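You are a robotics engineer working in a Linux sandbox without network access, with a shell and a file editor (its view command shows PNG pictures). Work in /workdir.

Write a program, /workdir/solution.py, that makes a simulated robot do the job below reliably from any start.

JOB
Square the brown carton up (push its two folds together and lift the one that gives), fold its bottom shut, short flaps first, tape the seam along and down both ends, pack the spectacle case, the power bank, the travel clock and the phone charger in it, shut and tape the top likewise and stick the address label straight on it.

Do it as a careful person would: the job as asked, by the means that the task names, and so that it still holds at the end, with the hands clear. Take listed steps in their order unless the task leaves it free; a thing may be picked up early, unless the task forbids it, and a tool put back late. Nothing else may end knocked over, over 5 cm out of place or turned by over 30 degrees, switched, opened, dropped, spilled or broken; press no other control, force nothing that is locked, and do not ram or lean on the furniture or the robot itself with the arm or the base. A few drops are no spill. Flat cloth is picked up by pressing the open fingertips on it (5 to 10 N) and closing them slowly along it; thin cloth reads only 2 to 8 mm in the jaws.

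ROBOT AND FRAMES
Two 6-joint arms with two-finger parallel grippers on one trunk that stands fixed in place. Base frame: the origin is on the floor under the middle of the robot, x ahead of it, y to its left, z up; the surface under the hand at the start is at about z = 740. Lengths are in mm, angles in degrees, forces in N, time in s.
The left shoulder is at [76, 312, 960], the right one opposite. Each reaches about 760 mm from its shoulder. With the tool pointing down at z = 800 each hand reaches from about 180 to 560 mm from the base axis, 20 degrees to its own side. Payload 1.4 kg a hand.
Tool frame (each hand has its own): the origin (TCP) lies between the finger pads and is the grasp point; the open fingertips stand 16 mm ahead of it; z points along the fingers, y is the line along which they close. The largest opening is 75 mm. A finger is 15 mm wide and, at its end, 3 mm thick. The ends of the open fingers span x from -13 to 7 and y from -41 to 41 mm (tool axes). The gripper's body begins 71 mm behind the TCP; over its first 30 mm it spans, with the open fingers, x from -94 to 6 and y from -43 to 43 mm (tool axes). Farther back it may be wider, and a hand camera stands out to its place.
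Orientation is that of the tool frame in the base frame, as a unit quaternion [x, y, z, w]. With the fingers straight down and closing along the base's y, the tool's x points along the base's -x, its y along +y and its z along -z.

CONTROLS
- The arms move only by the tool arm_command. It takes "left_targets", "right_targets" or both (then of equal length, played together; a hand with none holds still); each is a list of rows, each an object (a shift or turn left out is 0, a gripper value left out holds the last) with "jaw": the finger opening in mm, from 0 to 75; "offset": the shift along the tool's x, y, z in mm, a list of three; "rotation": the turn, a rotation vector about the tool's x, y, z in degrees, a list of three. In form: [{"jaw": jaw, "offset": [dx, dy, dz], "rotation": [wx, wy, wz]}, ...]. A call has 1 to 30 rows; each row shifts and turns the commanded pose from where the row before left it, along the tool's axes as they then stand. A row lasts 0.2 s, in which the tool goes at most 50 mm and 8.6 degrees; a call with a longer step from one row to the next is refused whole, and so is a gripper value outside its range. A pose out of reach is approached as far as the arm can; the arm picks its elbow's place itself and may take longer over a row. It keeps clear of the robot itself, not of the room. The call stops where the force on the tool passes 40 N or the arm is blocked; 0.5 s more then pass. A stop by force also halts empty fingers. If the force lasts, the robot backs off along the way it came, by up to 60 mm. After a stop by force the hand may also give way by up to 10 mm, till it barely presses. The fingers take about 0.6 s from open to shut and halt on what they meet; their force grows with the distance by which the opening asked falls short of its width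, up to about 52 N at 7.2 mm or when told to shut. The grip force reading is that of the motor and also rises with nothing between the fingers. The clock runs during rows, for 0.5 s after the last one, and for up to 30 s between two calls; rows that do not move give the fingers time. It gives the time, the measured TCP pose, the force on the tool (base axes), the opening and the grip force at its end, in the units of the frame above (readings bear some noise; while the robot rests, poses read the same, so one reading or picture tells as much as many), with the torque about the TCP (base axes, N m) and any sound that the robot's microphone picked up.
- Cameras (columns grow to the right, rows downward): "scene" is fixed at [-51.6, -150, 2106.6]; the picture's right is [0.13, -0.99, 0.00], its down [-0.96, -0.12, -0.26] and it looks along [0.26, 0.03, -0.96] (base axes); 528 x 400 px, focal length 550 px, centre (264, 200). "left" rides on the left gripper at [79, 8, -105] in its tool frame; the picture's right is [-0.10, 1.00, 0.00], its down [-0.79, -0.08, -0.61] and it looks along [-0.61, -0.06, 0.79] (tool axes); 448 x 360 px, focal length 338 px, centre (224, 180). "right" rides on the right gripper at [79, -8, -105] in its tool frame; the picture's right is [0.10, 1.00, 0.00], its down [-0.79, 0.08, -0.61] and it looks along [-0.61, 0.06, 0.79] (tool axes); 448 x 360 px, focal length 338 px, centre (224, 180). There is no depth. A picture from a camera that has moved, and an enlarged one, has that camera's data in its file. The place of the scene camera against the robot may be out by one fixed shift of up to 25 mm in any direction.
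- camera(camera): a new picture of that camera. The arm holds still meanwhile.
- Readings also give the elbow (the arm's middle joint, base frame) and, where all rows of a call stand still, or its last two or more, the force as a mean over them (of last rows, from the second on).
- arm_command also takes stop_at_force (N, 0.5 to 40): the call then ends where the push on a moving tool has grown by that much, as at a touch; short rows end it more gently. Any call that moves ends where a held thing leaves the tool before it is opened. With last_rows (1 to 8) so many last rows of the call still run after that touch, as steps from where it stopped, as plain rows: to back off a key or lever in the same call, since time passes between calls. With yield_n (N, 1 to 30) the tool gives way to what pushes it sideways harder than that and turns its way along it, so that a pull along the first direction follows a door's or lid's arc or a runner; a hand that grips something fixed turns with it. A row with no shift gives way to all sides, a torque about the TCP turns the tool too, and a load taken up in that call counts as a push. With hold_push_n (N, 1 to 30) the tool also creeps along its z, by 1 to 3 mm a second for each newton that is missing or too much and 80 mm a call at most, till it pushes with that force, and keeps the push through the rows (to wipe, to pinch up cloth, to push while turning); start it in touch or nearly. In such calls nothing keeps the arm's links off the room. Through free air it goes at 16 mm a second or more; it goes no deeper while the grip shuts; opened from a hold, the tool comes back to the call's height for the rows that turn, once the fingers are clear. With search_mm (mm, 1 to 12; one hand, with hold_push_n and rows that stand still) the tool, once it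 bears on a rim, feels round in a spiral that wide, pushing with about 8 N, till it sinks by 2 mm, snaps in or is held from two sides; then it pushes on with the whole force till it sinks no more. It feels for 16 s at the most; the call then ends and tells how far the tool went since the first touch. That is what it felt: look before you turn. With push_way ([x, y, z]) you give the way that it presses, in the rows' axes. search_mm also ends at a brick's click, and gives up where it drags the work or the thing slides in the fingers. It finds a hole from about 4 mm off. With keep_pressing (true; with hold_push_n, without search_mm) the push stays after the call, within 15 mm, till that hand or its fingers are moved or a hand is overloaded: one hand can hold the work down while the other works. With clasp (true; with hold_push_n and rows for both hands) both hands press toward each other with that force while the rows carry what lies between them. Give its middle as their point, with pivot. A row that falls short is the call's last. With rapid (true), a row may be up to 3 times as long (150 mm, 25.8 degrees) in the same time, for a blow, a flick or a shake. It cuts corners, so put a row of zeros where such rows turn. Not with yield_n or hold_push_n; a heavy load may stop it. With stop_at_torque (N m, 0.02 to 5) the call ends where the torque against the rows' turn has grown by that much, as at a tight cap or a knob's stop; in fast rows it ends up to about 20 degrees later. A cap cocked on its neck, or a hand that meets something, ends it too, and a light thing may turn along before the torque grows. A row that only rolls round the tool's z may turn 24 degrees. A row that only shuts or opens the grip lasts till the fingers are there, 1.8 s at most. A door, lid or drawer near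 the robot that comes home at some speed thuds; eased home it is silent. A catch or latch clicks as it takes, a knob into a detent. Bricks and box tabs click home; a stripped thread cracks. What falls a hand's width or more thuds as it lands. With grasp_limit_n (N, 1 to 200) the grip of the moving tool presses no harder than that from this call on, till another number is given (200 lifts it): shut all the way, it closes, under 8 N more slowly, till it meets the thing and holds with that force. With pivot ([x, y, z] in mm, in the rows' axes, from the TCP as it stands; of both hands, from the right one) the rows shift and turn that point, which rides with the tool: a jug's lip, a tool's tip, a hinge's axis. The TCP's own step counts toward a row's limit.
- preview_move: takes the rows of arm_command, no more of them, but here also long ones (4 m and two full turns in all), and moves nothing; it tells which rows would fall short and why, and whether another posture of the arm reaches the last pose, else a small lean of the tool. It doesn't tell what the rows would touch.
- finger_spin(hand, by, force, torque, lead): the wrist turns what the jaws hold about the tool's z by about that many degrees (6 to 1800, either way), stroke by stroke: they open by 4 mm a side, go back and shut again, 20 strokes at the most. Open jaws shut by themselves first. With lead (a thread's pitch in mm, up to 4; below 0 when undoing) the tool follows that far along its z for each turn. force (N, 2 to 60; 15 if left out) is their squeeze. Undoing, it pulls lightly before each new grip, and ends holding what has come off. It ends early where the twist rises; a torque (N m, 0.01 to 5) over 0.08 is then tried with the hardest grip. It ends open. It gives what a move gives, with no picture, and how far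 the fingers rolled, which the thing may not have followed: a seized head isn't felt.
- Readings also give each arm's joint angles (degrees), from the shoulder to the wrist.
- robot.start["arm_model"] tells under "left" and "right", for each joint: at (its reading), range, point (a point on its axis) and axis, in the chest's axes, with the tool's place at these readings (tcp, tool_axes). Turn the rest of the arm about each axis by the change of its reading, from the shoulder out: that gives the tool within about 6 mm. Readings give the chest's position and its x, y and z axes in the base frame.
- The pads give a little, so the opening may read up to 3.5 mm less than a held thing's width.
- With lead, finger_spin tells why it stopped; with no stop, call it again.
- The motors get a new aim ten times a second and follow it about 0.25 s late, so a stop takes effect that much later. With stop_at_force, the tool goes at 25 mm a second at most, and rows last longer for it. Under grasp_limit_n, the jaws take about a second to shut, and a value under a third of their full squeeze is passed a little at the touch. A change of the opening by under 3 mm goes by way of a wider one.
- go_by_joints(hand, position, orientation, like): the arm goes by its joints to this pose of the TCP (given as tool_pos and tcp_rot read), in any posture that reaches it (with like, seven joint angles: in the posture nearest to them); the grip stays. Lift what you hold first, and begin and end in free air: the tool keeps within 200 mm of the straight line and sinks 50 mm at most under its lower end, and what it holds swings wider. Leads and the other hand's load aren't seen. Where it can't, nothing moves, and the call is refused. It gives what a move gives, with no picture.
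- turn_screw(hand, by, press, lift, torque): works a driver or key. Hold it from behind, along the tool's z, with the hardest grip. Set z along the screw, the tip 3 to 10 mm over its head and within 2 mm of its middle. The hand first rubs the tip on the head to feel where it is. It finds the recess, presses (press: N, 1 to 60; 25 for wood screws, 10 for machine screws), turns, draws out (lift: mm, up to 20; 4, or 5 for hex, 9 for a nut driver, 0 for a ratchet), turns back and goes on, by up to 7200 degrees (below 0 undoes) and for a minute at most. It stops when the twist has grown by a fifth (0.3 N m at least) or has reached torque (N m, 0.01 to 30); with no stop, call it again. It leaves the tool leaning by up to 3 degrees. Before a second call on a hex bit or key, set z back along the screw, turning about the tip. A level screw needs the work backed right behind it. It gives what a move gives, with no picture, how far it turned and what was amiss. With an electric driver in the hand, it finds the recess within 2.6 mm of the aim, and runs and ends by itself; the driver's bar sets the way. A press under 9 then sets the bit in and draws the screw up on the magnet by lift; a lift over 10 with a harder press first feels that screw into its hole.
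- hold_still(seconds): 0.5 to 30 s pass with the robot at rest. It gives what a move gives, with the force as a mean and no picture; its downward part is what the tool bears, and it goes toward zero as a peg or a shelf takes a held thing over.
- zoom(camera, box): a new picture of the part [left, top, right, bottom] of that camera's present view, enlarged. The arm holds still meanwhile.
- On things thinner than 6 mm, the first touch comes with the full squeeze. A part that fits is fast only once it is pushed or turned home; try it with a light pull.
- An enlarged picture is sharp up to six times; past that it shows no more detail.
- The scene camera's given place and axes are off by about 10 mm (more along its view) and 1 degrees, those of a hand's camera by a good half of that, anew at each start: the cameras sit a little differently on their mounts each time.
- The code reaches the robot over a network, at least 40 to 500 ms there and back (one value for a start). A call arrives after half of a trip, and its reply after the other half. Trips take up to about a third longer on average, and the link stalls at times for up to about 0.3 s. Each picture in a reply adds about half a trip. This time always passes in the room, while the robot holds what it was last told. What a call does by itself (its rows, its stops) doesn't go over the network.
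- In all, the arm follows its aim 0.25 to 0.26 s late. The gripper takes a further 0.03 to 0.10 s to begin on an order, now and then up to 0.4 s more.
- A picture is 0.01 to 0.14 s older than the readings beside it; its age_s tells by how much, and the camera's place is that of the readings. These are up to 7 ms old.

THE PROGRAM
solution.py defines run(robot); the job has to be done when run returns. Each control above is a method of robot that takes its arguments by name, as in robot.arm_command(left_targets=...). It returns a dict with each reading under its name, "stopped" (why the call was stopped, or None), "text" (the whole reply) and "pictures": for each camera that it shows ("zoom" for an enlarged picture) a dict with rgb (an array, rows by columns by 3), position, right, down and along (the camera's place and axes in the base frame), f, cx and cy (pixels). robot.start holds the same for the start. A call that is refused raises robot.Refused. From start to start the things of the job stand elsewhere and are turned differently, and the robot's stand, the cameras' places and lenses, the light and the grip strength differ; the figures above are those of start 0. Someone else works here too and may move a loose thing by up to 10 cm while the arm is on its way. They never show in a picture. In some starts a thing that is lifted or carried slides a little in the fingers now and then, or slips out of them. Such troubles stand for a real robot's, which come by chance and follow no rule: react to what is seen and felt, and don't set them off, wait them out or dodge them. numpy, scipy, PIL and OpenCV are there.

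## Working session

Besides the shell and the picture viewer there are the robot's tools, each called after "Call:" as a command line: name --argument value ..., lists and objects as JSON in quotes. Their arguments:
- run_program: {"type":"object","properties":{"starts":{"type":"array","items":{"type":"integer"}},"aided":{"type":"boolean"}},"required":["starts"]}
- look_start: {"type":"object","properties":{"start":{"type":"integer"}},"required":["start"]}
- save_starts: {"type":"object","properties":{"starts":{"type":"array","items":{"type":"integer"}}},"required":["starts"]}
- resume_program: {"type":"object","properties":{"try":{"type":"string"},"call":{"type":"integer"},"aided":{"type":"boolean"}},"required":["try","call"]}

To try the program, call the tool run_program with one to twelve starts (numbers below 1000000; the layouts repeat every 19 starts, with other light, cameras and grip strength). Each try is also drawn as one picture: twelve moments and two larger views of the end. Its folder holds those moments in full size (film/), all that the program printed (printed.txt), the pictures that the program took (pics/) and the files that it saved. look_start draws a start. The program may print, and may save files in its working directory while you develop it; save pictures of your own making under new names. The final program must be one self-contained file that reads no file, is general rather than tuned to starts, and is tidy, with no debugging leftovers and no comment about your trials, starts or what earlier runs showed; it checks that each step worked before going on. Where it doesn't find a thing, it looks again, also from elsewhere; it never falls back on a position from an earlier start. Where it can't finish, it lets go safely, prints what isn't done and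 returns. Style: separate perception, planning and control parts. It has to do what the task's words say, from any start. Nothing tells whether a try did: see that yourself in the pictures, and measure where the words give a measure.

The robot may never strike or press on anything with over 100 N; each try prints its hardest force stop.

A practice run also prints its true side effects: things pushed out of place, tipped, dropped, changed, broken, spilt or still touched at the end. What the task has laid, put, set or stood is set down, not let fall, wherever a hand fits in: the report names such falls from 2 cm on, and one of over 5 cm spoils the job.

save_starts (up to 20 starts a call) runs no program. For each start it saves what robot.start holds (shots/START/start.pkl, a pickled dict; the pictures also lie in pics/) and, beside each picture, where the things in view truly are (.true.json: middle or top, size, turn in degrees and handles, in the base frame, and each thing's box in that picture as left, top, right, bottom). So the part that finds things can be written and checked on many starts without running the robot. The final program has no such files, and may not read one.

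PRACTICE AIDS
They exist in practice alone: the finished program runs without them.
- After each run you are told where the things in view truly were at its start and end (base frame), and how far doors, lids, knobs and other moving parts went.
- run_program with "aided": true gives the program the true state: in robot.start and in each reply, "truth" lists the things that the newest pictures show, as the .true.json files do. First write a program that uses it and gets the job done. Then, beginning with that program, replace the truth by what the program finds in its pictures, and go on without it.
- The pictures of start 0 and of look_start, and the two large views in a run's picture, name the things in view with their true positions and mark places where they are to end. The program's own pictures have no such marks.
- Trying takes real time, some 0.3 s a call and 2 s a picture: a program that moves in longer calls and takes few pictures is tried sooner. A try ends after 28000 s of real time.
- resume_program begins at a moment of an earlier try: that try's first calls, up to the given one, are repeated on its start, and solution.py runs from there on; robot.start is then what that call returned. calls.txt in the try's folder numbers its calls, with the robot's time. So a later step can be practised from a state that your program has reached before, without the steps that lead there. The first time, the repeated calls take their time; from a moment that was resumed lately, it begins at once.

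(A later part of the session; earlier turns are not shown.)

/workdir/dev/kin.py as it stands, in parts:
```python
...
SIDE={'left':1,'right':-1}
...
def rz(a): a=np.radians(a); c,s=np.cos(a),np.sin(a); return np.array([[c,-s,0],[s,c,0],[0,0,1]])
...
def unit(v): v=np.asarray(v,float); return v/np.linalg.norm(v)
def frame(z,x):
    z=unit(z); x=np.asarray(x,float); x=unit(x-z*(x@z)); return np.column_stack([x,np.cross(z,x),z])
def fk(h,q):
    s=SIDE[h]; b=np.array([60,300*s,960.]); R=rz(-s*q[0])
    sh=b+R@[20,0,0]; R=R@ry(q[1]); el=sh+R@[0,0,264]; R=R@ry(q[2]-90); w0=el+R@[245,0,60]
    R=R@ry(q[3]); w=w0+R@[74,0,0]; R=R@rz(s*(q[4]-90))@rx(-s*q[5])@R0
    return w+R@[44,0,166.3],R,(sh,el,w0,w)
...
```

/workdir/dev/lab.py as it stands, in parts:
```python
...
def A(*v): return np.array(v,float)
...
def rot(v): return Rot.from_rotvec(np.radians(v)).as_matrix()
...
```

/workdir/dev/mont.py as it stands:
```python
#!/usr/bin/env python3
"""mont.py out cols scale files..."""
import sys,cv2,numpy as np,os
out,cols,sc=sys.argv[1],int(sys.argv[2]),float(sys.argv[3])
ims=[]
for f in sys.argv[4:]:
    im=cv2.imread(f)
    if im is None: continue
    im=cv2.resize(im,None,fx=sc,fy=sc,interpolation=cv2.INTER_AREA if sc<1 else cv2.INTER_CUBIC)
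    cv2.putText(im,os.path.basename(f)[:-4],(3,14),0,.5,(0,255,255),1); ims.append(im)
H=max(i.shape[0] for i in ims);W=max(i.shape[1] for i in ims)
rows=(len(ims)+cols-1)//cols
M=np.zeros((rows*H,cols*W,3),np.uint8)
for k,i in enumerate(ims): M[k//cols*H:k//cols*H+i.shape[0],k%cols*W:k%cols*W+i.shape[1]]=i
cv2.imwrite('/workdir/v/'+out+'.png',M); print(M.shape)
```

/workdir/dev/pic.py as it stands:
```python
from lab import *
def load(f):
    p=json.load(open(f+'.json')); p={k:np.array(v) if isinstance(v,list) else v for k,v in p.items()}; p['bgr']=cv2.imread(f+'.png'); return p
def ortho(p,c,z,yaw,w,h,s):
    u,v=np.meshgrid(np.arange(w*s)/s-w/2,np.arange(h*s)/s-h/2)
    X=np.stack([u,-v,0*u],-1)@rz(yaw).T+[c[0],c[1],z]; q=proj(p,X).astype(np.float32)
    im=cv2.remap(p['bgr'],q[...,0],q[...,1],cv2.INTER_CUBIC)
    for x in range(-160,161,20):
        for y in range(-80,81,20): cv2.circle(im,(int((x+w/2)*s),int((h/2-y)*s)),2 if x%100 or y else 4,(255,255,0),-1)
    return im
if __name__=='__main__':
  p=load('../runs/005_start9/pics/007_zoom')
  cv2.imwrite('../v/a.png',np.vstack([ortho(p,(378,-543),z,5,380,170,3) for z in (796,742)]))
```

View /workdir/v/a.png

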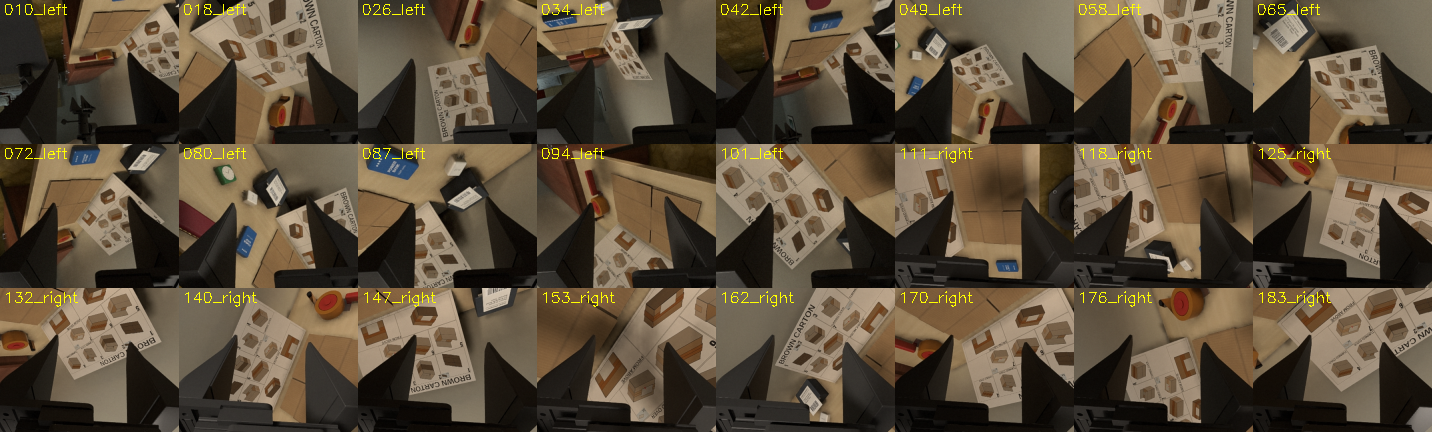

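```bash
cd /workdir/dev; cat > cal.py <<'EOF'
from lab import *
import sys
from scipy.optimize import least_squares
def load(run):
    f=f'/tmp/m_{run}.pkl'
    if os.path.exists(f): return pickle.load(open(f,'rb'))
    D,T=pickle.load(open(f'../runs/{run}/cal.pkl','rb')); D=[d for d in D if d['cam']!='scene']
    sift=cv2.SIFT_create(900,contrastThreshold=.015,enable_precise_upscale=True)
    mask=np.full((360,448),255,np.uint8); cv2.fillPoly(mask,[np.array([(0,235),(130,130),(160,130),(130,270),(330,270),(300,130),(335,130),(448,225),(448,360),(0,360)])],0)
    for d in D:
        p=d['pic']; g=cv2.cvtColor(np.asarray(p['rgb'],np.uint8),cv2.COLOR_RGB2GRAY); k,de=sift.detectAndCompute(g,mask)
        d['uv']=np.array([x.pt for x in k]); d['de']=np.sqrt(de/de.sum(1,keepdims=True)); d['ray']=np.c_[(d['uv']+.5-[p['cx'],p['cy']])/p['f'],np.ones(len(k))]; p['rgb']=None
    M=[]; bf=cv2.BFMatcher()
    for i in range(len(D)):
        for j in range(i):
            m=np.array([(a.queryIdx,a.trainIdx) for a,b in bf.knnMatch(D[i]['de'],D[j]['de'],2) if a.distance<.75*b.distance])
            if len(m)<15: continue
            E,ok=cv2.findEssentialMat(D[i]['ray'][m[:,0],:2],D[j]['ray'][m[:,1],:2],np.eye(3),cv2.RANSAC,.999,1.2/338)
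            if ok is None or ok.sum()<15: continue
            M+=[(i,j,a,b) for a,b in m[ok[:,0]>0]]
    pickle.dump((D,T,np.array(M)),open(f,'wb')); return D,T,np.array(M)
def campose(p): return np.array(p['position'],float),np.column_stack([p['right'],p['down'],p['along']])
def epi(P,R,I,J,a,b):
    u=np.einsum('nij,nj->ni',R[I],a); v=np.einsum('nij,nj->ni',R[J],b); t=P[J]-P[I]
    n1=np.cross(t,u); n2=np.cross(t,v)
    return 338*(n1*v).sum(1)/np.sqrt((n1*n1).sum(1)+(n2*n2).sum(1))
def torque(h,q):
    s=SIDE[h]; p,R,(sh,el,w0,w)=fk(h,q); n=rz(-s*q[0])@[0,1,0]; a5=np.cross(unit(w-w0),n)*s
    m=[((sh+el)/2,1.24),((el+w0)/2,.85),((w0+w)/2,.46),(w,.35),(w+R[:,2]*85,.75)]
    return np.array([0]+[sum(np.cross(c-o,[0,0,-k*9.81e-3])@ax for c,k in m[i:]) for i,(o,ax) in enumerate(((sh,n),(el,n),(w0,n),(w,a5),(w,-s*R[:,2])))])
def gn(fun,x,sig,scales=(20,8,3,1.5,.8,.6,.6,.6)):
    for c in scales:
        r=fun(x); J=np.column_stack([(fun(x+np.eye(len(x))[k]*1e-3)-r)/1e-3 for k in range(len(x))]); w=1/(1+(r/c)**2)/max(c,1.5)**2
        H=J.T@(J*w[:,None])+np.diag(1/sig**2); x=x-np.linalg.solve(H,J.T@(w*r)+x/sig**2)
    return x,fun(x),np.sqrt(np.diag(np.linalg.inv(H)))
if __name__=='__main__':
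  np.set_printoptions(precision=2)
  for run in sys.argv[1:]:
    D,T,M=load(run); print(run,len(M)); M=M[np.random.default_rng(0).permutation(len(M))[:20000]]
    a=np.array([unit(D[i]['ray'][k]) for i,_,k,_ in M]); b=np.array([unit(D[j]['ray'][k]) for _,j,_,k in M]); I,J=M[:,0],M[:,1]
    for d in D:
        h=d['cam']; p=A(*d['last'][h+'_tool_pos']); R=Rot.from_quat(d['last'][h+'_tcp_rot']).as_matrix(); d['qm']=np.delete(d['last'][h+'_joint angles'],2); c,C=campose(d['pic'])
        p,R,_=fk(h,d['qm']); d['mount']=(R.T@(c-p),R.T@C); d['tau']=torque(h,d['qm'])
    print(np.std([d['mount'][0] for d in D[:26]],0),D[0]['mount'][0])
    def poses(x,mode):
        P=[];Q=[]
        for n,d in enumerate(D):
            h=d['cam']; y=x[(h=='right')*24:][:24]; dq=y[:6].copy()
            if mode>0: dq+=y[12:18]*d['tau']
            if mode>1: dq+=y[18:24]*np.where(np.abs(d['tau'])>1e-3,np.tanh(d['tau']/.1),np.sign(d['q']-d['qm']))
            p,R,_=fk(h,d['qm']+dq); P.append(p+R@(d['mount'][0]+y[6:9])); Q.append(R@rot(y[9:12])@d['mount'][1])
        return np.array(P),np.array(Q)
    sig=np.tile([3]*6+[5]*3+[.6]*3+[1]*12,2)
    for mode in(0,1,2):
        x,r,sd=gn(lambda x:epi(*poses(x,mode),I,J,a,b),np.zeros(48),sig); print(mode,'med',np.median(np.abs(r)).round(3)); print(x.reshape(2,24)[:,:12+6*mode])
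    print(sd[:24])
    P,Q=poses(x,2)
    z,r,_=gn(lambda z:epi(P+z.reshape(-1,6)[:,:3],Rot.from_rotvec(np.radians(z.reshape(-1,6)[:,3:])).as_matrix()@Q,I,J,a,b),np.zeros(6*len(D)),np.tile([5]*3+[1]*3,len(D)),(2,1,.6,.6))
    print('free',np.median(np.abs(r)).round(3),z.reshape(-1,6).std(0))
EOF
time python3 cal.py 044_start9 044_start12
```

```text
044_start9 8672
[0.24 0.29 0.23] [  79.13    7.97 -105.29]
0 med 0.462
[[ 1.39  0.58  1.08 -3.11  0.08  1.03 -6.14  0.98 10.25 -0.02  0.14 -0.08]
 [-2.22  0.79  0.62  0.93 -1.87 -1.5   9.46  1.69 -8.49  0.71 -0.16 -0.09]]
1 med 0.418
[[ 1.28 -0.26  1.51 -3.02  0.04  1.07 -7.22  0.81 11.75 -0.    0.23 -0.1   0.    0.05  0.    0.28  0.79  0.  ]
 [-1.98  0.5   0.23  0.94 -1.88 -1.54  8.41  1.5  -6.63  0.7  -0.06 -0.1   0.    0.04  0.09  0.3   0.62  0.  ]]
2 med 0.323
[[ 1.35 -0.09  1.33 -3.33  0.12  1.15 -7.75  0.4  11.11 -0.04  0.27 -0.07  0.    0.04 -0.02  0.37  0.98  0.   -0.11  0.22  0.15  0.25 -0.   -0.07]
 [-1.96  0.69  0.13  0.83 -1.91 -1.53  7.41  1.37 -7.64  0.67  0.04 -0.1   0.    0.03  0.06  0.28  0.26  0.   -0.15  0.35  0.01  0.19  0.21 -0.01]]
[0.07 0.17 0.98 0.15 0.02 0.57 0.33 1.18 0.42 0.03 0.04 0.57 1.   0.01 0.03 0.06 0.13 1.   0.01 0.09 0.95 0.05 0.03 0.02]
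free 0.223 [0.94 0.7  0.92 0.1  0.17 0.12]
044_start12 28954
[0.32 0.41 0.31] [  78.71    7.14 -104.39]
0 med 0.644
[[ 1.43  1.44  0.4  -0.47 -0.05  2.51 -1.4  -1.32 -0.16  0.44  0.27 -0.11]
 [-1.7   1.51  0.14  3.26  1.27  0.41 -4.99 -1.69 -9.95  0.38 -0.07  0.12]]
1 med 0.544
[[ 1.17 -0.42 -0.03  0.62 -0.09  2.6  -4.08 -0.63  0.22  0.55  0.53 -0.09  0.    0.08  0.13  0.23  1.    0.  ]
 [-0.91  0.44  0.78  3.43  1.37  0.49 -5.03 -1.54 -7.83  0.34 -0.12  0.15  0.    0.04 -0.03  0.12  0.9   0.  ]]
2 med 0.377
[[ 1.25  0.08  0.4   0.18 -0.03  2.64 -1.89 -1.8   1.5   0.35  0.3  -0.    0.    0.05  0.02  0.39  0.57  0.   -0.12  0.29  0.04  0.01  0.16 -0.09]
 [-1.05  0.51  0.82  2.67  1.43  0.44 -3.93 -1.62 -5.58  0.35 -0.27  0.08  0.    0.05 -0.01  0.32  0.87  0.   -0.13 -0.18  0.09  0.38  0.19  0.04]]
[0.05 0.1  0.96 0.95 0.01 0.57 0.3  1.22 0.36 0.02 0.03 0.57 1.   0.   0.01 0.03 0.09 1.   0.   0.01 0.95 0.95 0.02 0.01]
free 0.203 [0.77 1.05 1.03 0.1  0.13 0.14]
real	0m30.769s
user	0m39.550s
sys	0m0.603s
```

```bash
cd /workdir/dev; cat > cal2.py <<'EOF'
from cal import *
np.set_printoptions(precision=2)
for run in sys.argv[1:]:
    D,T,M=load(run); M=M[np.random.default_rng(0).permutation(len(M))[:15000]]
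    a=np.array([D[i]['ray'][k] for i,_,k,_ in M]); b=np.array([D[j]['ray'][k] for _,j,_,k in M]); I,J=M[:,0],M[:,1]
    print(np.ptp([d['last']['chest position'] for d in D],0),D[0]['last']['chest position'],np.ptp([d['last']['chest axes'] for d in D],0).max(),D[0]['pic']['f'],D[-1]['pic']['f'])
    for d in D:
        h=d['cam']; p=A(*d['last'][h+'_tool_pos']); R=Rot.from_quat(d['last'][h+'_tcp_rot']).as_matrix(); d['qm']=ik(h,p,R); c,C=campose(d['pic'])
        d['mount']=(R.T@(c-p),R.T@C); d['tau']=torque(h,d['qm']); d['tau'][5]=np.cross(R[:,0]*.1,[0,0,-1])@(-SIDE[h]*R[:,2])
    def poses(x):
        P=[];Q=[]
        for n,d in enumerate(D):
            h=d['cam']; y=x[(h=='right')*13:][:13]; g=x[26:]
            dq=y[:6]+g[:6]*d['tau']+g[6:12]*np.tanh(d['tau']/.05)+g[12:18]*np.sign(d['q']-d['qm'])
            p,R,_=fk(h,d['qm']+dq); P.append(p+R@(d['mount'][0]+y[6:9])); Q.append(R@rot(y[9:12])@d['mount'][1])
        return np.array(P),np.array(Q)
    def rays(x,a,I):
        k=(1+np.where(I<26,x[12],x[25])/100)*(1+x[44]/100*(a[:,:2]**2).sum(1)); r=np.c_[a[:,:2]*k[:,None],a[:,2]]; return r/np.linalg.norm(r,axis=1)[:,None]
    sig=np.r_[np.tile([3]*6+[7]*3+[.6]*3+[3],2),[1]*18,5]
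    x,r,sd=gn(lambda x:epi(*poses(x),I,J,rays(x,a,I),rays(x,b,J)),np.zeros(45),sig); print('med',np.median(np.abs(r)).round(3)); print(x[:26].reshape(2,13)); print(x[26:44].reshape(3,6),x[44])
    P,Q=poses(x); u=np.einsum('nij,nj->ni',Q[I],rays(x,a,I)); v=np.einsum('nij,nj->ni',Q[J],rays(x,b,J)); n=np.cross(u,v); s=(np.cross(P[J]-P[I],v)*n).sum(1)/(n*n).sum(1)
    X=(P[I]+u*s[:,None])[(np.abs(r)<.6)&((n*n).sum(1)>.1)]; lf=A(*T['carton leaflet']['centre']); Y=X-lf; Y=Y[(np.abs(Y[:,1])<215)&(X[:,2]>760)&(np.abs(Y[:,0]+34-Y[:,2]*.27)<10)]
    print('leaflet x=',np.linalg.lstsq(np.c_[np.ones(len(Y)),Y[:,1:]/100],Y[:,0],rcond=None)[0],np.percentile(Y[:,1],[1,99]))
    Y=X-T['address label']['centre']; Y=Y[(np.abs(Y)<[57,38,10]).all(1)]; print('label',len(Y),np.median(Y,0))
EOF
time python3 cal2.py 044_start9 044_start12
```

```text
[0. 0. 0.] [0.0, -0.0, 960.2] 0.0 338.5 338.5
med 0.311
[[ 1.43 -0.35  0.63 -3.02  0.14  1.2  -6.84  0.48 10.92 -0.02  0.23 -0.07 -0.3 ]
 [-2.05  0.17  0.15  0.83 -1.92 -1.52  7.52  1.36 -7.71  0.68  0.05 -0.06 -0.21]]
[[ 0.    0.03  0.04  0.31  0.63 -0.6 ]
 [ 0.    0.87  0.09  0.19  0.05  0.1 ]
 [-0.14 -0.02 -0.02 -0.   -0.06 -0.03]] -0.010620589497620975
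leaflet x= [-24.8    2.26  36.41] [-153.53  130.02]
label 2 [ 15.04 -17.89  -9.83]
[0. 0. 0.] [0.1, 0.1, 960.0] 0.0 338.5 338.5
med 0.39
[[ 1.23  0.01  0.14  0.13  0.01  2.51 -0.33 -1.5  -2.69  0.38  0.35 -0.1  -0.65]
 [-1.04  0.07  0.45  2.82  1.36  0.36 -4.86 -3.54 -5.07  0.12 -0.37  0.03  0.45]]
[[ 0.    0.05  0.01  0.22  0.37  0.48]
 [ 0.    0.24  0.07  0.33  0.1  -0.  ]
 [-0.15 -0.04  0.    0.01 -0.04 -0.04]] 0.5777992473474138
leaflet x= [-33.03   1.91  37.37] [-170.66  180.08]
label 17 [-30.18   8.68  -9.01]
real	0m4.614s
user	0m6.272s
sys	0m0.092s
```

```bash
cd /workdir/dev; cat >> cal2.py <<'EOF'
    Y=X-lf; c=A(-30,0,36)
    for t in(20,10,5,3,3):
        Z=Y[(np.abs(Y[:,1])<215)&(X[:,2]>760)&(np.abs(Y[:,0]-c[0]-Y[:,1:]@c[1:]/100)<t)]; c=np.linalg.lstsq(np.c_[np.ones(len(Z)),Z[:,1:]/100],Z[:,0],rcond=None)[0]
    print(c,len(Z),'cross',((I>=26)&(J<26)).sum())
    D0=pickle.load(open(f'../runs/{run}/cal.pkl','rb'))[0][1:]; ims=[]
    for n in(10,20,22,30,36,44):
        im=cv2.resize(np.asarray(D0[n]['pic']['rgb'],np.uint8)[...,::-1],None,fx=1,fy=1)
        for k in('address label','power bank','travel clock','phone charger','carton leaflet'):
            t=T[k]
            for sx in(-1,1):
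                for sy in(-1,1):
                    Xw=t['centre']+rz(t['yaw'])@(A(*t['size'])/2*[sx,sy,-1 if 'leaf' in k else 1]); d=(Xw-P[n])@Q[n]; uv=d[:2]/d[2]*338.5+[223.5,179.5]
                    if d[2]>0: cv2.circle(im,tuple((uv*16).astype(int)),30,(255,0,255),-1,cv2.LINE_AA,4)
        ims.append(im)
    cv2.imwrite('../v/a.png',np.vstack([np.hstack(ims[:3]),np.hstack(ims[3:])]))
EOF
python3 cal2.py 044_start12 044_start9 | grep cross
```

```text
[-33.06   2.18  39.45] 4233 cross 5165
[-23.08   2.52  38.93] 2743 cross 2161
```

View /workdir/v/a.png

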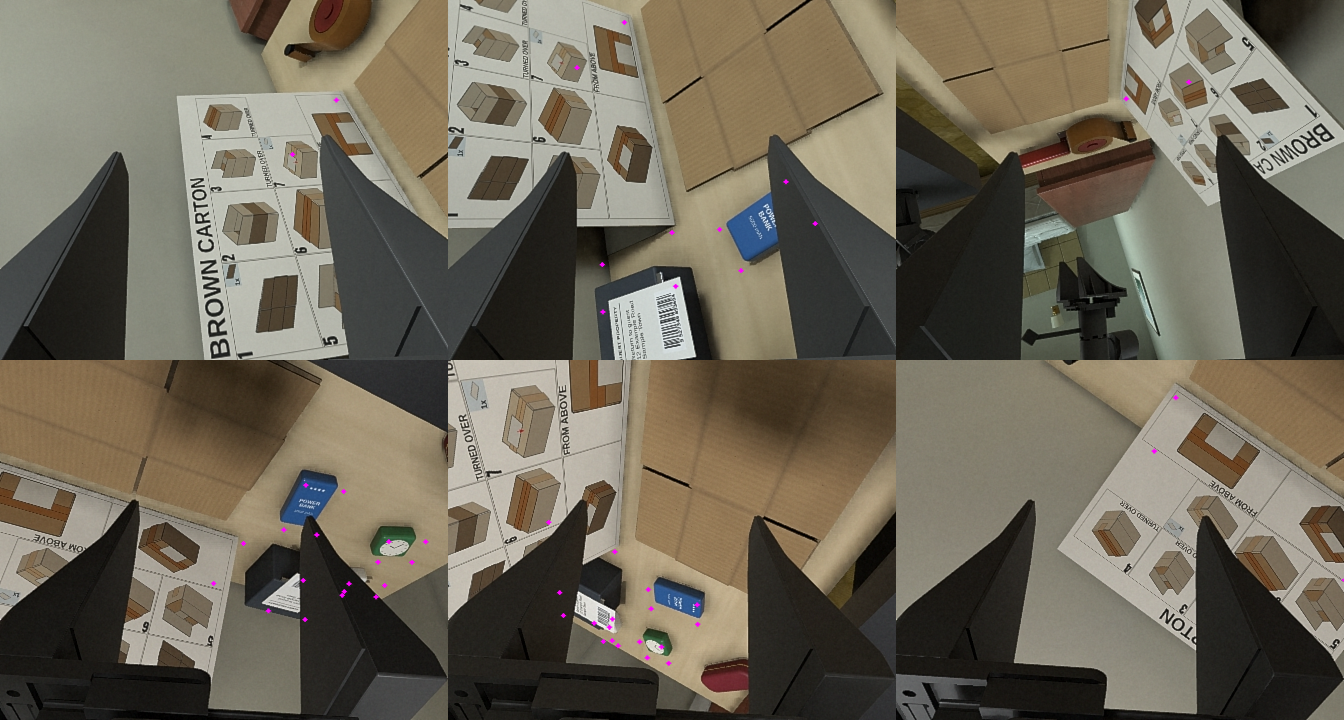

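```bash
cd /workdir/dev; cat > cal3.py <<'EOF'
from cal import *
import pic
np.set_printoptions(precision=2)
Z=[pic.load(f'../runs/005_start9/pics/00{k}_zoom') for k in(3,4,5,6)]
C=[(22,88),(670,72),(62,454),(544,438)]; n=np.array([(A(*c)/1.3-[z['cx'],z['cy']])/z['f'] for c,z in zip(C,Z)])
for Hh in(290,297,305,315):
    O=np.array([(0,0,0),(420,0,0),(0,Hh,0),(420,Hh,0)],float); _,r,t=cv2.solvePnP(O,n,np.eye(3),None); c,Cc=campose(Z[0]); Rl=Cc@cv2.Rodrigues(r)[0]
    print(Hh,np.abs(cv2.projectPoints(O,r,t,np.eye(3),None)[0][:,0]-n).max()*Z[0]['f'],Rl[:,0],Rl[:,1],c+Cc@t[:,0]+Rl@[210,Hh,0])
H=cv2.getPerspectiveTransform(np.float32([(0,0),(840,0),(0,610),(840,610)]),np.float32(n)); tex=np.zeros((610,840,3),np.uint8)
for z in Z:
    K=np.array([[z['f'],0,z['cx']-.5],[0,z['f'],z['cy']-.5],[0,0,1]]); tex=np.maximum(tex,cv2.warpPerspective(z['bgr'],K@H,(840,610),flags=cv2.WARP_INVERSE_MAP|1)*(tex<40).all(2,keepdims=True))
cv2.imwrite('../v/leaf.png',tex)
EOF
python3 cal3.py; dev=1; ./mont.py a 5 0.52 $(for i in $(seq 0 18); do echo ../shots/$i/pics/000_scene.png; done)
```

```text
290 4.137198246070446 [ 0.01 -1.   -0.02] [-0.4   0.02 -0.92] [ 460.09 -191.13  775.47]
297 1.964666010090716 [ 0.   -1.   -0.01] [-0.37  0.01 -0.93] [ 463.41 -191.72  767.76]
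305 0.4813623038427619 [ 0.   -1.   -0.01] [-0.35  0.01 -0.94] [ 467.07 -192.4   759.29]
315 3.3738605174247427 [-0. -1. -0.] [-0.32  0.   -0.95] [ 471.5  -193.26  749.11]
(832, 1375, 3)
```

View /workdir/v/a.png

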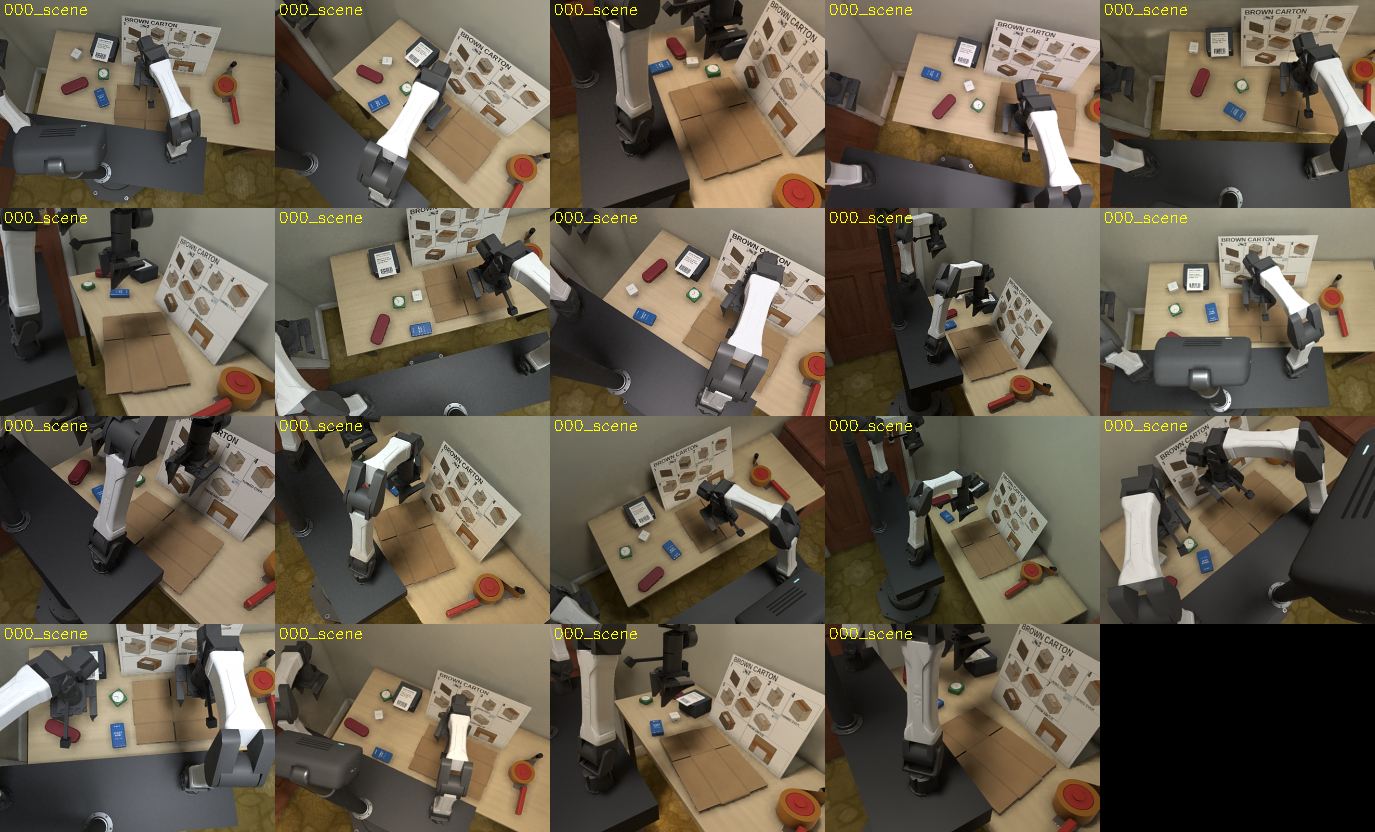

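```bash
cd /workdir/dev; cat > cal4.py <<'EOF'
from cal import *
np.set_printoptions(precision=2)
sift=cv2.SIFT_create(3000,contrastThreshold=.015,enable_precise_upscale=True); k,de=sift.detectAndCompute(cv2.imread('../v/leaf.png',0),None); de=np.sqrt(de/de.sum(1,keepdims=True)); uv=np.array([x.pt for x in k])/2
for run in sys.argv[1:]:
    D,T,M=load(run); lf=A(*T['carton leaflet']['centre']); up=A(np.sin(np.radians(20)),0,np.cos(np.radians(20)))
    W=A(lf[0]-72.5,lf[1],741)+np.outer(210-uv[:,0],[0,1,0])+np.outer(305-uv[:,1],up); I=[];X=[];U=[]
    for n,d in enumerate(D):
        h=d['cam']; p=A(*d['last'][h+'_tool_pos']); R=Rot.from_quat(d['last'][h+'_tcp_rot']).as_matrix(); d['qm']=ik(h,p,R); c,C=campose(d['pic'])
        d['mount']=(R.T@(c-p),R.T@C); d['tau']=torque(h,d['qm']); d['tau'][5]=np.cross(R[:,0]*.1,[0,0,-1])@(-SIDE[h]*R[:,2])
        m=np.array([(a.queryIdx,a.trainIdx) for a,b in cv2.BFMatcher().knnMatch(d['de'],de,2) if a.distance<.8*b.distance])
        if len(m)<12: continue
        H,ok=cv2.findHomography(uv[m[:,1]],d['uv'][m[:,0]],cv2.RANSAC,2); m=m[ok[:,0]>0]
        if len(m)<15: continue
        I+=[n]*len(m); X+=list(W[m[:,1]]); U+=list(d['ray'][m[:,0],:2])
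    I,X,U=map(np.array,(I,X,U)); print(run,len(set(I)),len(I))
    for h in SIDE:
      sel=(I>=26)==(h=='right')
      def res(y):
        P=[];Q=[]
        for d in D:
            dq=y[:6]+A(0,.045,.045,.35,.35,0)*d['tau']+A(0,.15,.15,.15,.15,0)*np.tanh(d['tau']/.05)-A(.14,0,0,0,0,0)*np.sign(d['q']-d['qm'])
            p,R,_=fk(h,d['qm']+dq); B=rot([*y[15:17],0]); b=A(60,300*SIDE[h],893); p=B@(p-b)+b+y[12:15]; R=B@R
            P.append(p+R@(d['mount'][0]+y[6:9])); Q.append(R@rot(y[9:12])@d['mount'][1])
        d=np.einsum('ni,nij->nj',X[sel]-np.array(P)[I[sel]],np.array(Q)[I[sel]]); return ((d[:,:2]/d[:,2:]-U[sel])*338).ravel()
      for sb,st in((1e-3,1e-3),(20,1e-3),(20,2)):
        x,r,sd=gn(res,np.zeros(17),A(*[3]*6+[7]*3+[.6]*3+[sb]*3+[st]*2)); print(h,np.median(np.abs(r)).round(2),x)
EOF
python3 cal4.py 044_start9 044_start12
```

```text
044_start9 34 1084
left 0.59 [ 0.29 -0.84  0.46 -2.35 -0.05  1.23 -6.1  -0.17  9.16 -0.26  0.06 -0.04 -0.    0.    0.    0.   -0.  ]
left 0.43 [ 0.17 -0.01  0.53 -2.95  0.23  1.14 -7.99  0.46 11.76 -0.02  0.27 -0.05 -6.57  1.58  8.01  0.   -0.  ]
left 0.37 [ 0.15 -0.46  0.79 -3.1   0.16  1.29 -7.77  0.54 10.79  0.03  0.3  -0.07 -5.45  1.47  3.77  0.42 -0.47]
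right 0.71 [-0.72  0.05 -1.53  1.8  -1.74 -1.65  6.36 -0.09 -5.15  0.46  0.26 -0.07  0.    0.    0.   -0.   -0.  ]
right 0.41 [-0.32  0.1   0.2   0.83 -1.89 -1.59  6.76  1.64 -8.18  0.68  0.18 -0.09  7.78 -2.47  6.39 -0.   -0.  ]
right 0.36 [-0.53  0.35  0.21  0.76 -1.92 -1.62  7.13  1.24 -8.45  0.63  0.15 -0.09  7.76 -0.76  2.03 -0.07 -0.69]
044_start12 40 1990
left 0.67 [-0.11 -0.37 -0.38  0.44  0.09  2.25 -1.15 -0.65  0.4   0.4   0.25 -0.08 -0.    0.    0.    0.   -0.  ]
left 0.51 [ 0.17  0.49  0.16 -0.31  0.11  2.37 -2.48 -1.25 -0.53  0.38  0.43 -0.09  1.48  3.94 12.49  0.   -0.  ]
left 0.41 [-0.03  0.25  0.08 -0.22  0.04  2.52 -1.16 -1.06  0.49  0.47  0.3  -0.09 -0.2   2.48 -0.3   0.37 -1.15]
right 1.07 [ 0.33  0.27 -1.25  2.94  1.75  0.04 -0.91 -3.54  0.79  0.2  -0.79  0.02  0.    0.    0.    0.   -0.  ]
right 0.48 [ 0.48 -0.13  0.13  2.79  1.35  0.4  -3.45 -3.09 -6.6   0.16 -0.3   0.06 13.45 -2.27  4.64  0.   -0.  ]
right 0.47 [ 0.45  0.09  0.04  2.84  1.33  0.37 -3.13 -3.38 -6.76  0.15 -0.33  0.05 13.7  -2.19  0.59  0.11 -0.49]
```

```bash
cd /workdir/dev; cat > cal5.py <<'EOF'
from cal import *
np.set_printoptions(precision=2)
FLEX=A(0,.045,.045,.35,.35,0); PLAY=A(0,.15,.15,.15,.15,0)
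def true(h,y,q,tau,mv=0,g=np.zeros(3)):
    p,R,_=fk(h,q+y[:6]+(FLEX+A(0,g[0],g[0],g[1],g[1],0))*tau+PLAY*(1+g[2])*np.tanh(tau/.05)-A(.14,0,0,0,0,0)*mv); B=rot([*y[15:17],0]); b=A(60,300*SIDE[h],893)
    return B@(p-b)+b+y[12:15],B@R
for run in sys.argv[1:]:
    D,T,M=load(run); M=M[np.random.default_rng(0).permutation(len(M))[:15000]]
    a=np.array([unit(D[i]['ray'][k]) for i,_,k,_ in M]); b=np.array([unit(D[j]['ray'][k]) for _,j,_,k in M]); I,J=M[:,0],M[:,1]
    for d in D:
        h=d['cam']; p=A(*d['last'][h+'_tool_pos']); R=Rot.from_quat(d['last'][h+'_tcp_rot']).as_matrix(); d['qm']=ik(h,p,R); c,C=campose(d['pic'])
        d['mount']=(R.T@(c-p),R.T@C); d['tau']=torque(h,d['qm'])
    ref={h:ik(h,A(400,200*SIDE[h],800),DOWN) for h in SIDE}; tr={h:torque(h,ref[h]) for h in SIDE}
    def par(x):
        Y={}
        for k,h in enumerate(SIDE):
            y=x[k*17:][:17].copy(); e=y[12:15].copy(); y[12:15]=0; y[12:15]=e+fk(h,ref[h])[0]-true(h,y,ref[h],tr[h],0,x[34:])[0]; Y[h]=y
        return Y
    def poses(x):
        P=[];Q=[];Y=par(x)
        for d in D:
            y=Y[d['cam']]; p,R=true(d['cam'],y,d['qm'],d['tau'],np.sign(d['q']-d['qm']),x[34:]); P.append(p+R@(d['mount'][0]+y[6:9])); Q.append(R@rot(y[9:12])@d['mount'][1])
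        return np.array(P),np.array(Q)
    for st in(1e-3,1):
        x,r,sd=gn(lambda x:epi(*poses(x),I,J,a,b),np.zeros(37),np.r_[np.tile([.4,.5,.5,2,2,2]+[6,3,6]+[.5]*3+[3]*3+[st]*2,2),.03,.3,.5]); print(run,np.median(np.abs(r)).round(3),x[34:]); print(x[:34].reshape(2,17))
        P,Q=poses(x); u=np.einsum('nij,nj->ni',Q[I],a); v=np.einsum('nij,nj->ni',Q[J],b); n=np.cross(u,v); s=(np.cross(P[J]-P[I],v)*n).sum(1)/(n*n).sum(1)
        X=(P[I]+u*s[:,None])[(np.abs(r)<.6)&((n*n).sum(1)>.1)]; Y=X-T['carton leaflet']['centre']; c=A(-25,0,36)
        for t in(20,10,5,3,3):
            Z=Y[(np.abs(Y[:,1])<215)&(X[:,2]>760)&(np.abs(Y[:,0]-c[0]-Y[:,1:]@c[1:]/100)<t)]; c=np.linalg.lstsq(np.c_[np.ones(len(Z)),Z[:,1:]/100],Z[:,0],rcond=None)[0]
        print('leaf',c)
    print(sd[:17])
EOF
python3 cal5.py 044_start9 044_start12
```

```text
044_start9 0.338 [-0.02 -0.13 -0.05]
[[-0.03  0.17  0.61 -2.93  0.13  1.21 -7.05  0.13 11.11 -0.03  0.17 -0.09 -0.36  0.75 -1.45  0.    0.  ]
 [-0.07  0.69  0.08  0.96 -1.89 -1.38  7.41  1.35 -7.9   0.68  0.03 -0.19  0.36 -0.75  1.45 -0.   -0.  ]]
leaf [-19.39  -0.4   38.55]
044_start9 0.337 [-0.02 -0.13 -0.07]
[[-0.06  0.14  0.61 -2.92  0.13  1.2  -7.12  0.13 11.14 -0.03  0.17 -0.09 -0.79  0.69 -0.31  0.16  0.24]
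 [-0.16  0.73  0.09  0.94 -1.89 -1.39  7.51  1.35 -7.88  0.68  0.02 -0.19  0.79 -0.69  0.31  0.08 -0.24]]
leaf [-19.06  -0.42  38.56]
[0.27 0.11 0.09 0.09 0.02 0.46 0.31 0.96 0.38 0.03 0.04 0.46 2.33 2.15 2.67 0.46 0.71]
044_start12 0.405 [-0.01 -0.19  0.16]
[[ 0.22  0.81  0.02 -0.03 -0.01  2.58 -0.76 -0.87  0.38  0.48  0.23  0.   -0.71  4.03  1.62 -0.   -0.  ]
 [ 0.14 -0.05  0.12  3.06  1.41  0.38 -3.38 -2.3  -7.63  0.29 -0.31  0.07  0.71 -4.03 -1.62  0.    0.  ]]
leaf [-18.12   0.29  39.23]
044_start12 0.405 [-0.01 -0.19  0.15]
[[ 0.26  0.86  0.05 -0.05 -0.01  2.58 -0.68 -0.76  0.21  0.49  0.23 -0.01 -0.11  4.29 -0.01 -0.06 -0.3 ]
 [ 0.24 -0.11  0.14  3.04  1.42  0.39 -3.34 -2.25 -7.52  0.29 -0.32  0.06  0.11 -4.29  0.    0.06  0.31]]
leaf [-18.23   0.27  39.27]
[0.26 0.1  0.07 0.08 0.01 0.46 0.31 1.   0.35 0.02 0.03 0.46 2.32 2.16 2.68 0.46 0.71]
```

```bash
cd /workdir
cd dev; cat > cal6.py <<'EOF'
from cal import *
np.set_printoptions(precision=1)
FLEX=A(0,.03,.03,.2,.2,0); PLAY=A(0,.15,.15,.15,.15,0)
def true(h,y,q,tau,mv=0):
    p,R,_=fk(h,q+y[:6]+FLEX*tau+PLAY*np.tanh(tau/.05)-A(.14,0,0,0,0,0)*mv); return p+y[12:15],R
W=[('left',(400,-60,820),rx(-55)@rz(-90)@DOWN,0),('left',(450,120,820),frame((1,0,-.45),(0,1,0)),0),('right',(400,-290,820),rx(55)@rz(-90)@DOWN,0),('right',(410,-350,1030),frame((1,0,0),(0,.4,-1)),195),('right',(410,100,950),frame((1,0,0),(0,-1,-.4)),195)]
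for run in sys.argv[1:]:
    D,T,M0=load(run)
    for d in D:
        h=d['cam']; p=A(*d['last'][h+'_tool_pos']); R=Rot.from_quat(d['last'][h+'_tcp_rot']).as_matrix(); d['qm']=ik(h,p,R); c,C=campose(d['pic'])
        d['mount']=(R.T@(c-p),R.T@C); d['tau']=torque(h,d['qm'])
    ref={h:ik(h,A(400,200*SIDE[h],800),DOWN) for h in SIDE}; tr={h:torque(h,ref[h]) for h in SIDE}
    def par(x):
        Y={}
        for k,h in enumerate(SIDE):
            y=x[k*15:][:15].copy(); e=y[12:15].copy(); y[12:15]=0; y[12:15]=e+fk(h,ref[h])[0]-true(h,y,ref[h],tr[h])[0]; Y[h]=y
        return Y
    rng=np.random.default_rng(0)
    for it in range(7):
        S=np.arange(52) if it==0 else np.r_[rng.permutation(26)[:10],26+rng.permutation(26)[:10]]
        M=M0[np.isin(M0[:,0],S)&np.isin(M0[:,1],S)]; a=np.array([unit(D[i]['ray'][k]) for i,_,k,_ in M]); b=np.array([unit(D[j]['ray'][k]) for _,j,_,k in M]); I,J=M[:,0],M[:,1]
        def poses(x):
            P=np.zeros((52,3));Q=np.zeros((52,3,3));Y=par(x)
            for n in S:
                d=D[n]; y=Y[d['cam']]; p,R=true(d['cam'],y,d['qm'],d['tau'],np.sign(d['q']-d['qm'])); P[n]=p+R@(d['mount'][0]+y[6:9]); Q[n]=R@rot(y[9:12])@d['mount'][1]
            return P,Q
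        x,r,sd=gn(lambda x:epi(*poses(x),I,J,a,b),np.zeros(30),np.tile([.4,.5,.5,2,2,2]+[6,3,6]+[.5]*3+[3]*3,2)); Y=par(x); E=[]
        for h,p,R,l in W: q=ik(h,p,R); p,R=true(h,Y[h],q,torque(h,q)); E.append(p+R[:,0]*l)
        if it==0: E0=np.array(E)
        print(len(M),np.median(np.abs(r)).round(2),np.linalg.norm(E-E0,axis=1),x[[6,8,21,23]])
EOF
python3 cal6.py 044_start9 044_start12; python3 - <<'EOF'
import json,pickle,glob
for i in range(19):
    T={}
    for f in glob.glob(f'/workdir/shots/{i}/pics/*.true.json'):
        d=json.load(open(f))
        for t in (d if isinstance(d,list) else d.get('things',d)): T[t['name']]=t
    g=lambda k:(','.join('%d'%v for v in (T[k].get('centre') or T[k]['top'])[:2])+'/%d'%T[k]['yaw']) if k in T else '-'
    s=pickle.load(open(f'/workdir/shots/{i}/start.pkl','rb'))
    print(i,*[g(k) for k in('brown carton inside','carton leaflet','label feeder','red tape gun','spectacle case','power bank','travel clock','phone charger')],[int(v) for v in s['left_tool_pos']+s['right_tool_pos']])
EOF
```

```text
8672 0.34 [0. 0. 0. 0. 0.] [-7.  11.   7.3 -8.1]
1292 0.26 [1.3 1.3 0.7 1.6 2.1] [-5.2 12.9  5.5 -8.1]
1186 0.36 [0.5 1.1 0.6 1.  1.4] [-6.3 10.3  6.9 -8.1]
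1335 0.26 [0.8 0.9 1.2 1.8 1.4] [-7.3 11.5  7.2 -8.2]
1094 0.3 [1.5 1.3 1.9 2.2 1.1] [-6.1  9.4  7.7 -7.7]
1472 0.25 [1.  0.5 1.  1.4 0.5] [-7.7 11.6  7.4 -8.4]
1330 0.31 [1.  0.7 1.6 1.5 1.6] [-7.2 12.6  7.  -8.1]
28954 0.41 [0. 0. 0. 0. 0.] [-0.7  0.7 -3.5 -7.3]
4752 0.37 [0.7 0.9 0.8 0.7 1.7] [ 0.5  0.4 -0.6 -5.8]
3091 0.37 [1.  1.9 1.1 1.1 1.2] [ 2.4  3.6 -3.5 -6. ]
3790 0.39 [1.9 1.8 2.9 2.9 3.2] [-1.5  0.2 -4.3 -7.9]
4288 0.34 [1.4 1.2 1.4 2.  1.3] [-3.9 -0.8 -4.2 -6.5]
3091 0.38 [1.  0.9 1.6 2.4 3.1] [ 0.2 -0.5 -5.  -9.3]
3734 0.29 [1.9 3.5 1.3 1.4 2. ] [-2.9 -2.1 -4.2 -6.9]
0 226,-117/-85 569,-210/-90 556,91/-96 - 346,208/-148 306,68/-61 428,79/6 523,230/-112 [327, 523, 956, 293, -157, 1022]
1 395,-245/-90 668,-310/-90 636,20/-90 - 398,141/-165 323,7/71 463,-38/-99 500,135/37 [295, 407, 953, 329, -218, 981]
2 295,-145/-90 - 536,120/-90 - 317,196/-174 221,102/-84 412,9/-96 345,87/76 [313, 112, 956, 294, -156, 1012]
3 440,-264/-89 705,-270/-92 - - 427,91/-119 577,191/172 466,-63/156 557,1/-57 [296, 411, 1000, 331, -214, 955]
4 326,-250/-101 598,-236/-87 - - 428,152/-109 299,-6/149 418,-35/119 609,191/-96 [294, 404, 953, 324, -221, 955]
5 375,-224/-105 - - - 461,238/-118 452,32/-114 332,158/22 466,133/-9 [283, 434, 954, 325, -224, 990]
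6 395,-145/-90 669,-210/-90 - 478,-543/5 343,205/-122 301,35/-4 444,99/-10 460,14/-93 [275, 444, 1010, 333, -211, 955]
7 295,-195/-90 568,-260/-90 - 378,-593/5 423,201/80 218,106/9 421,-15/-11 285,221/159 [285, 430, 991, 317, -232, 1000]
8 295,-145/-90 569,-210/-90 - - 257,113/-76 233,20/99 477,247/-108 394,265/-91 [270, 458, 1005, 314, -117, 955]
9 295,-145/-90 569,-210/-90 536,120/-90 - 219,194/149 363,45/102 380,220/115 497,243/21 [266, 461, 953, 296, -154, 975]
10 255,-232/-88 564,-310/-91 - - 283,146/116 271,-17/-13 429,-52/-176 440,164/-82 [272, 31, 956, 361, -307, 955]
11 287,-148/-103 561,-260/-88 - - 265,74/6 397,42/-171 344,295/117 354,175/-98 [250, 109, 1019, 310, -119, 955]
12 445,-195/-90 718,-260/-90 - - 369,173/14 445,24/100 546,218/-15 571,114/31 [278, 439, 1009, 353, -176, 955]
13 420,-214/-90 668,-260/-90 - - 377,145/-88 359,-1/-166 492,5/170 503,162/-113 [286, 426, 982, 340, -197, 975]
14 260,-84/-86 563,-166/-87 - - 244,323/-154 243,127/67 343,134/-175 366,260/108 [295, 157, 1012, 325, -81, 955]
15 295,-245/-90 568,-310/-90 - - 285,133/-29 253,-72/-87 400,-81/34 400,153/34 [273, 24, 957, 296, -318, 955]
16 295,-195/-90 568,-260/-90 536,70/-90 - 288,232/174 216,51/1 511,181/-37 401,166/-56 [279, 435, 954, 331, -214, 955]
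17 394,-200/-98 - - - 544,212/34 349,-17/-18 403,223/112 455,21/-12 [285, 429, 952, 299, -148, 981]
18 247,-147/-80 559,-191/-91 560,213/-94 - 268,314/154 264,95/-160 389,119/-149 381,346/-49 [301, 145, 981, 263, -66, 1013]
```

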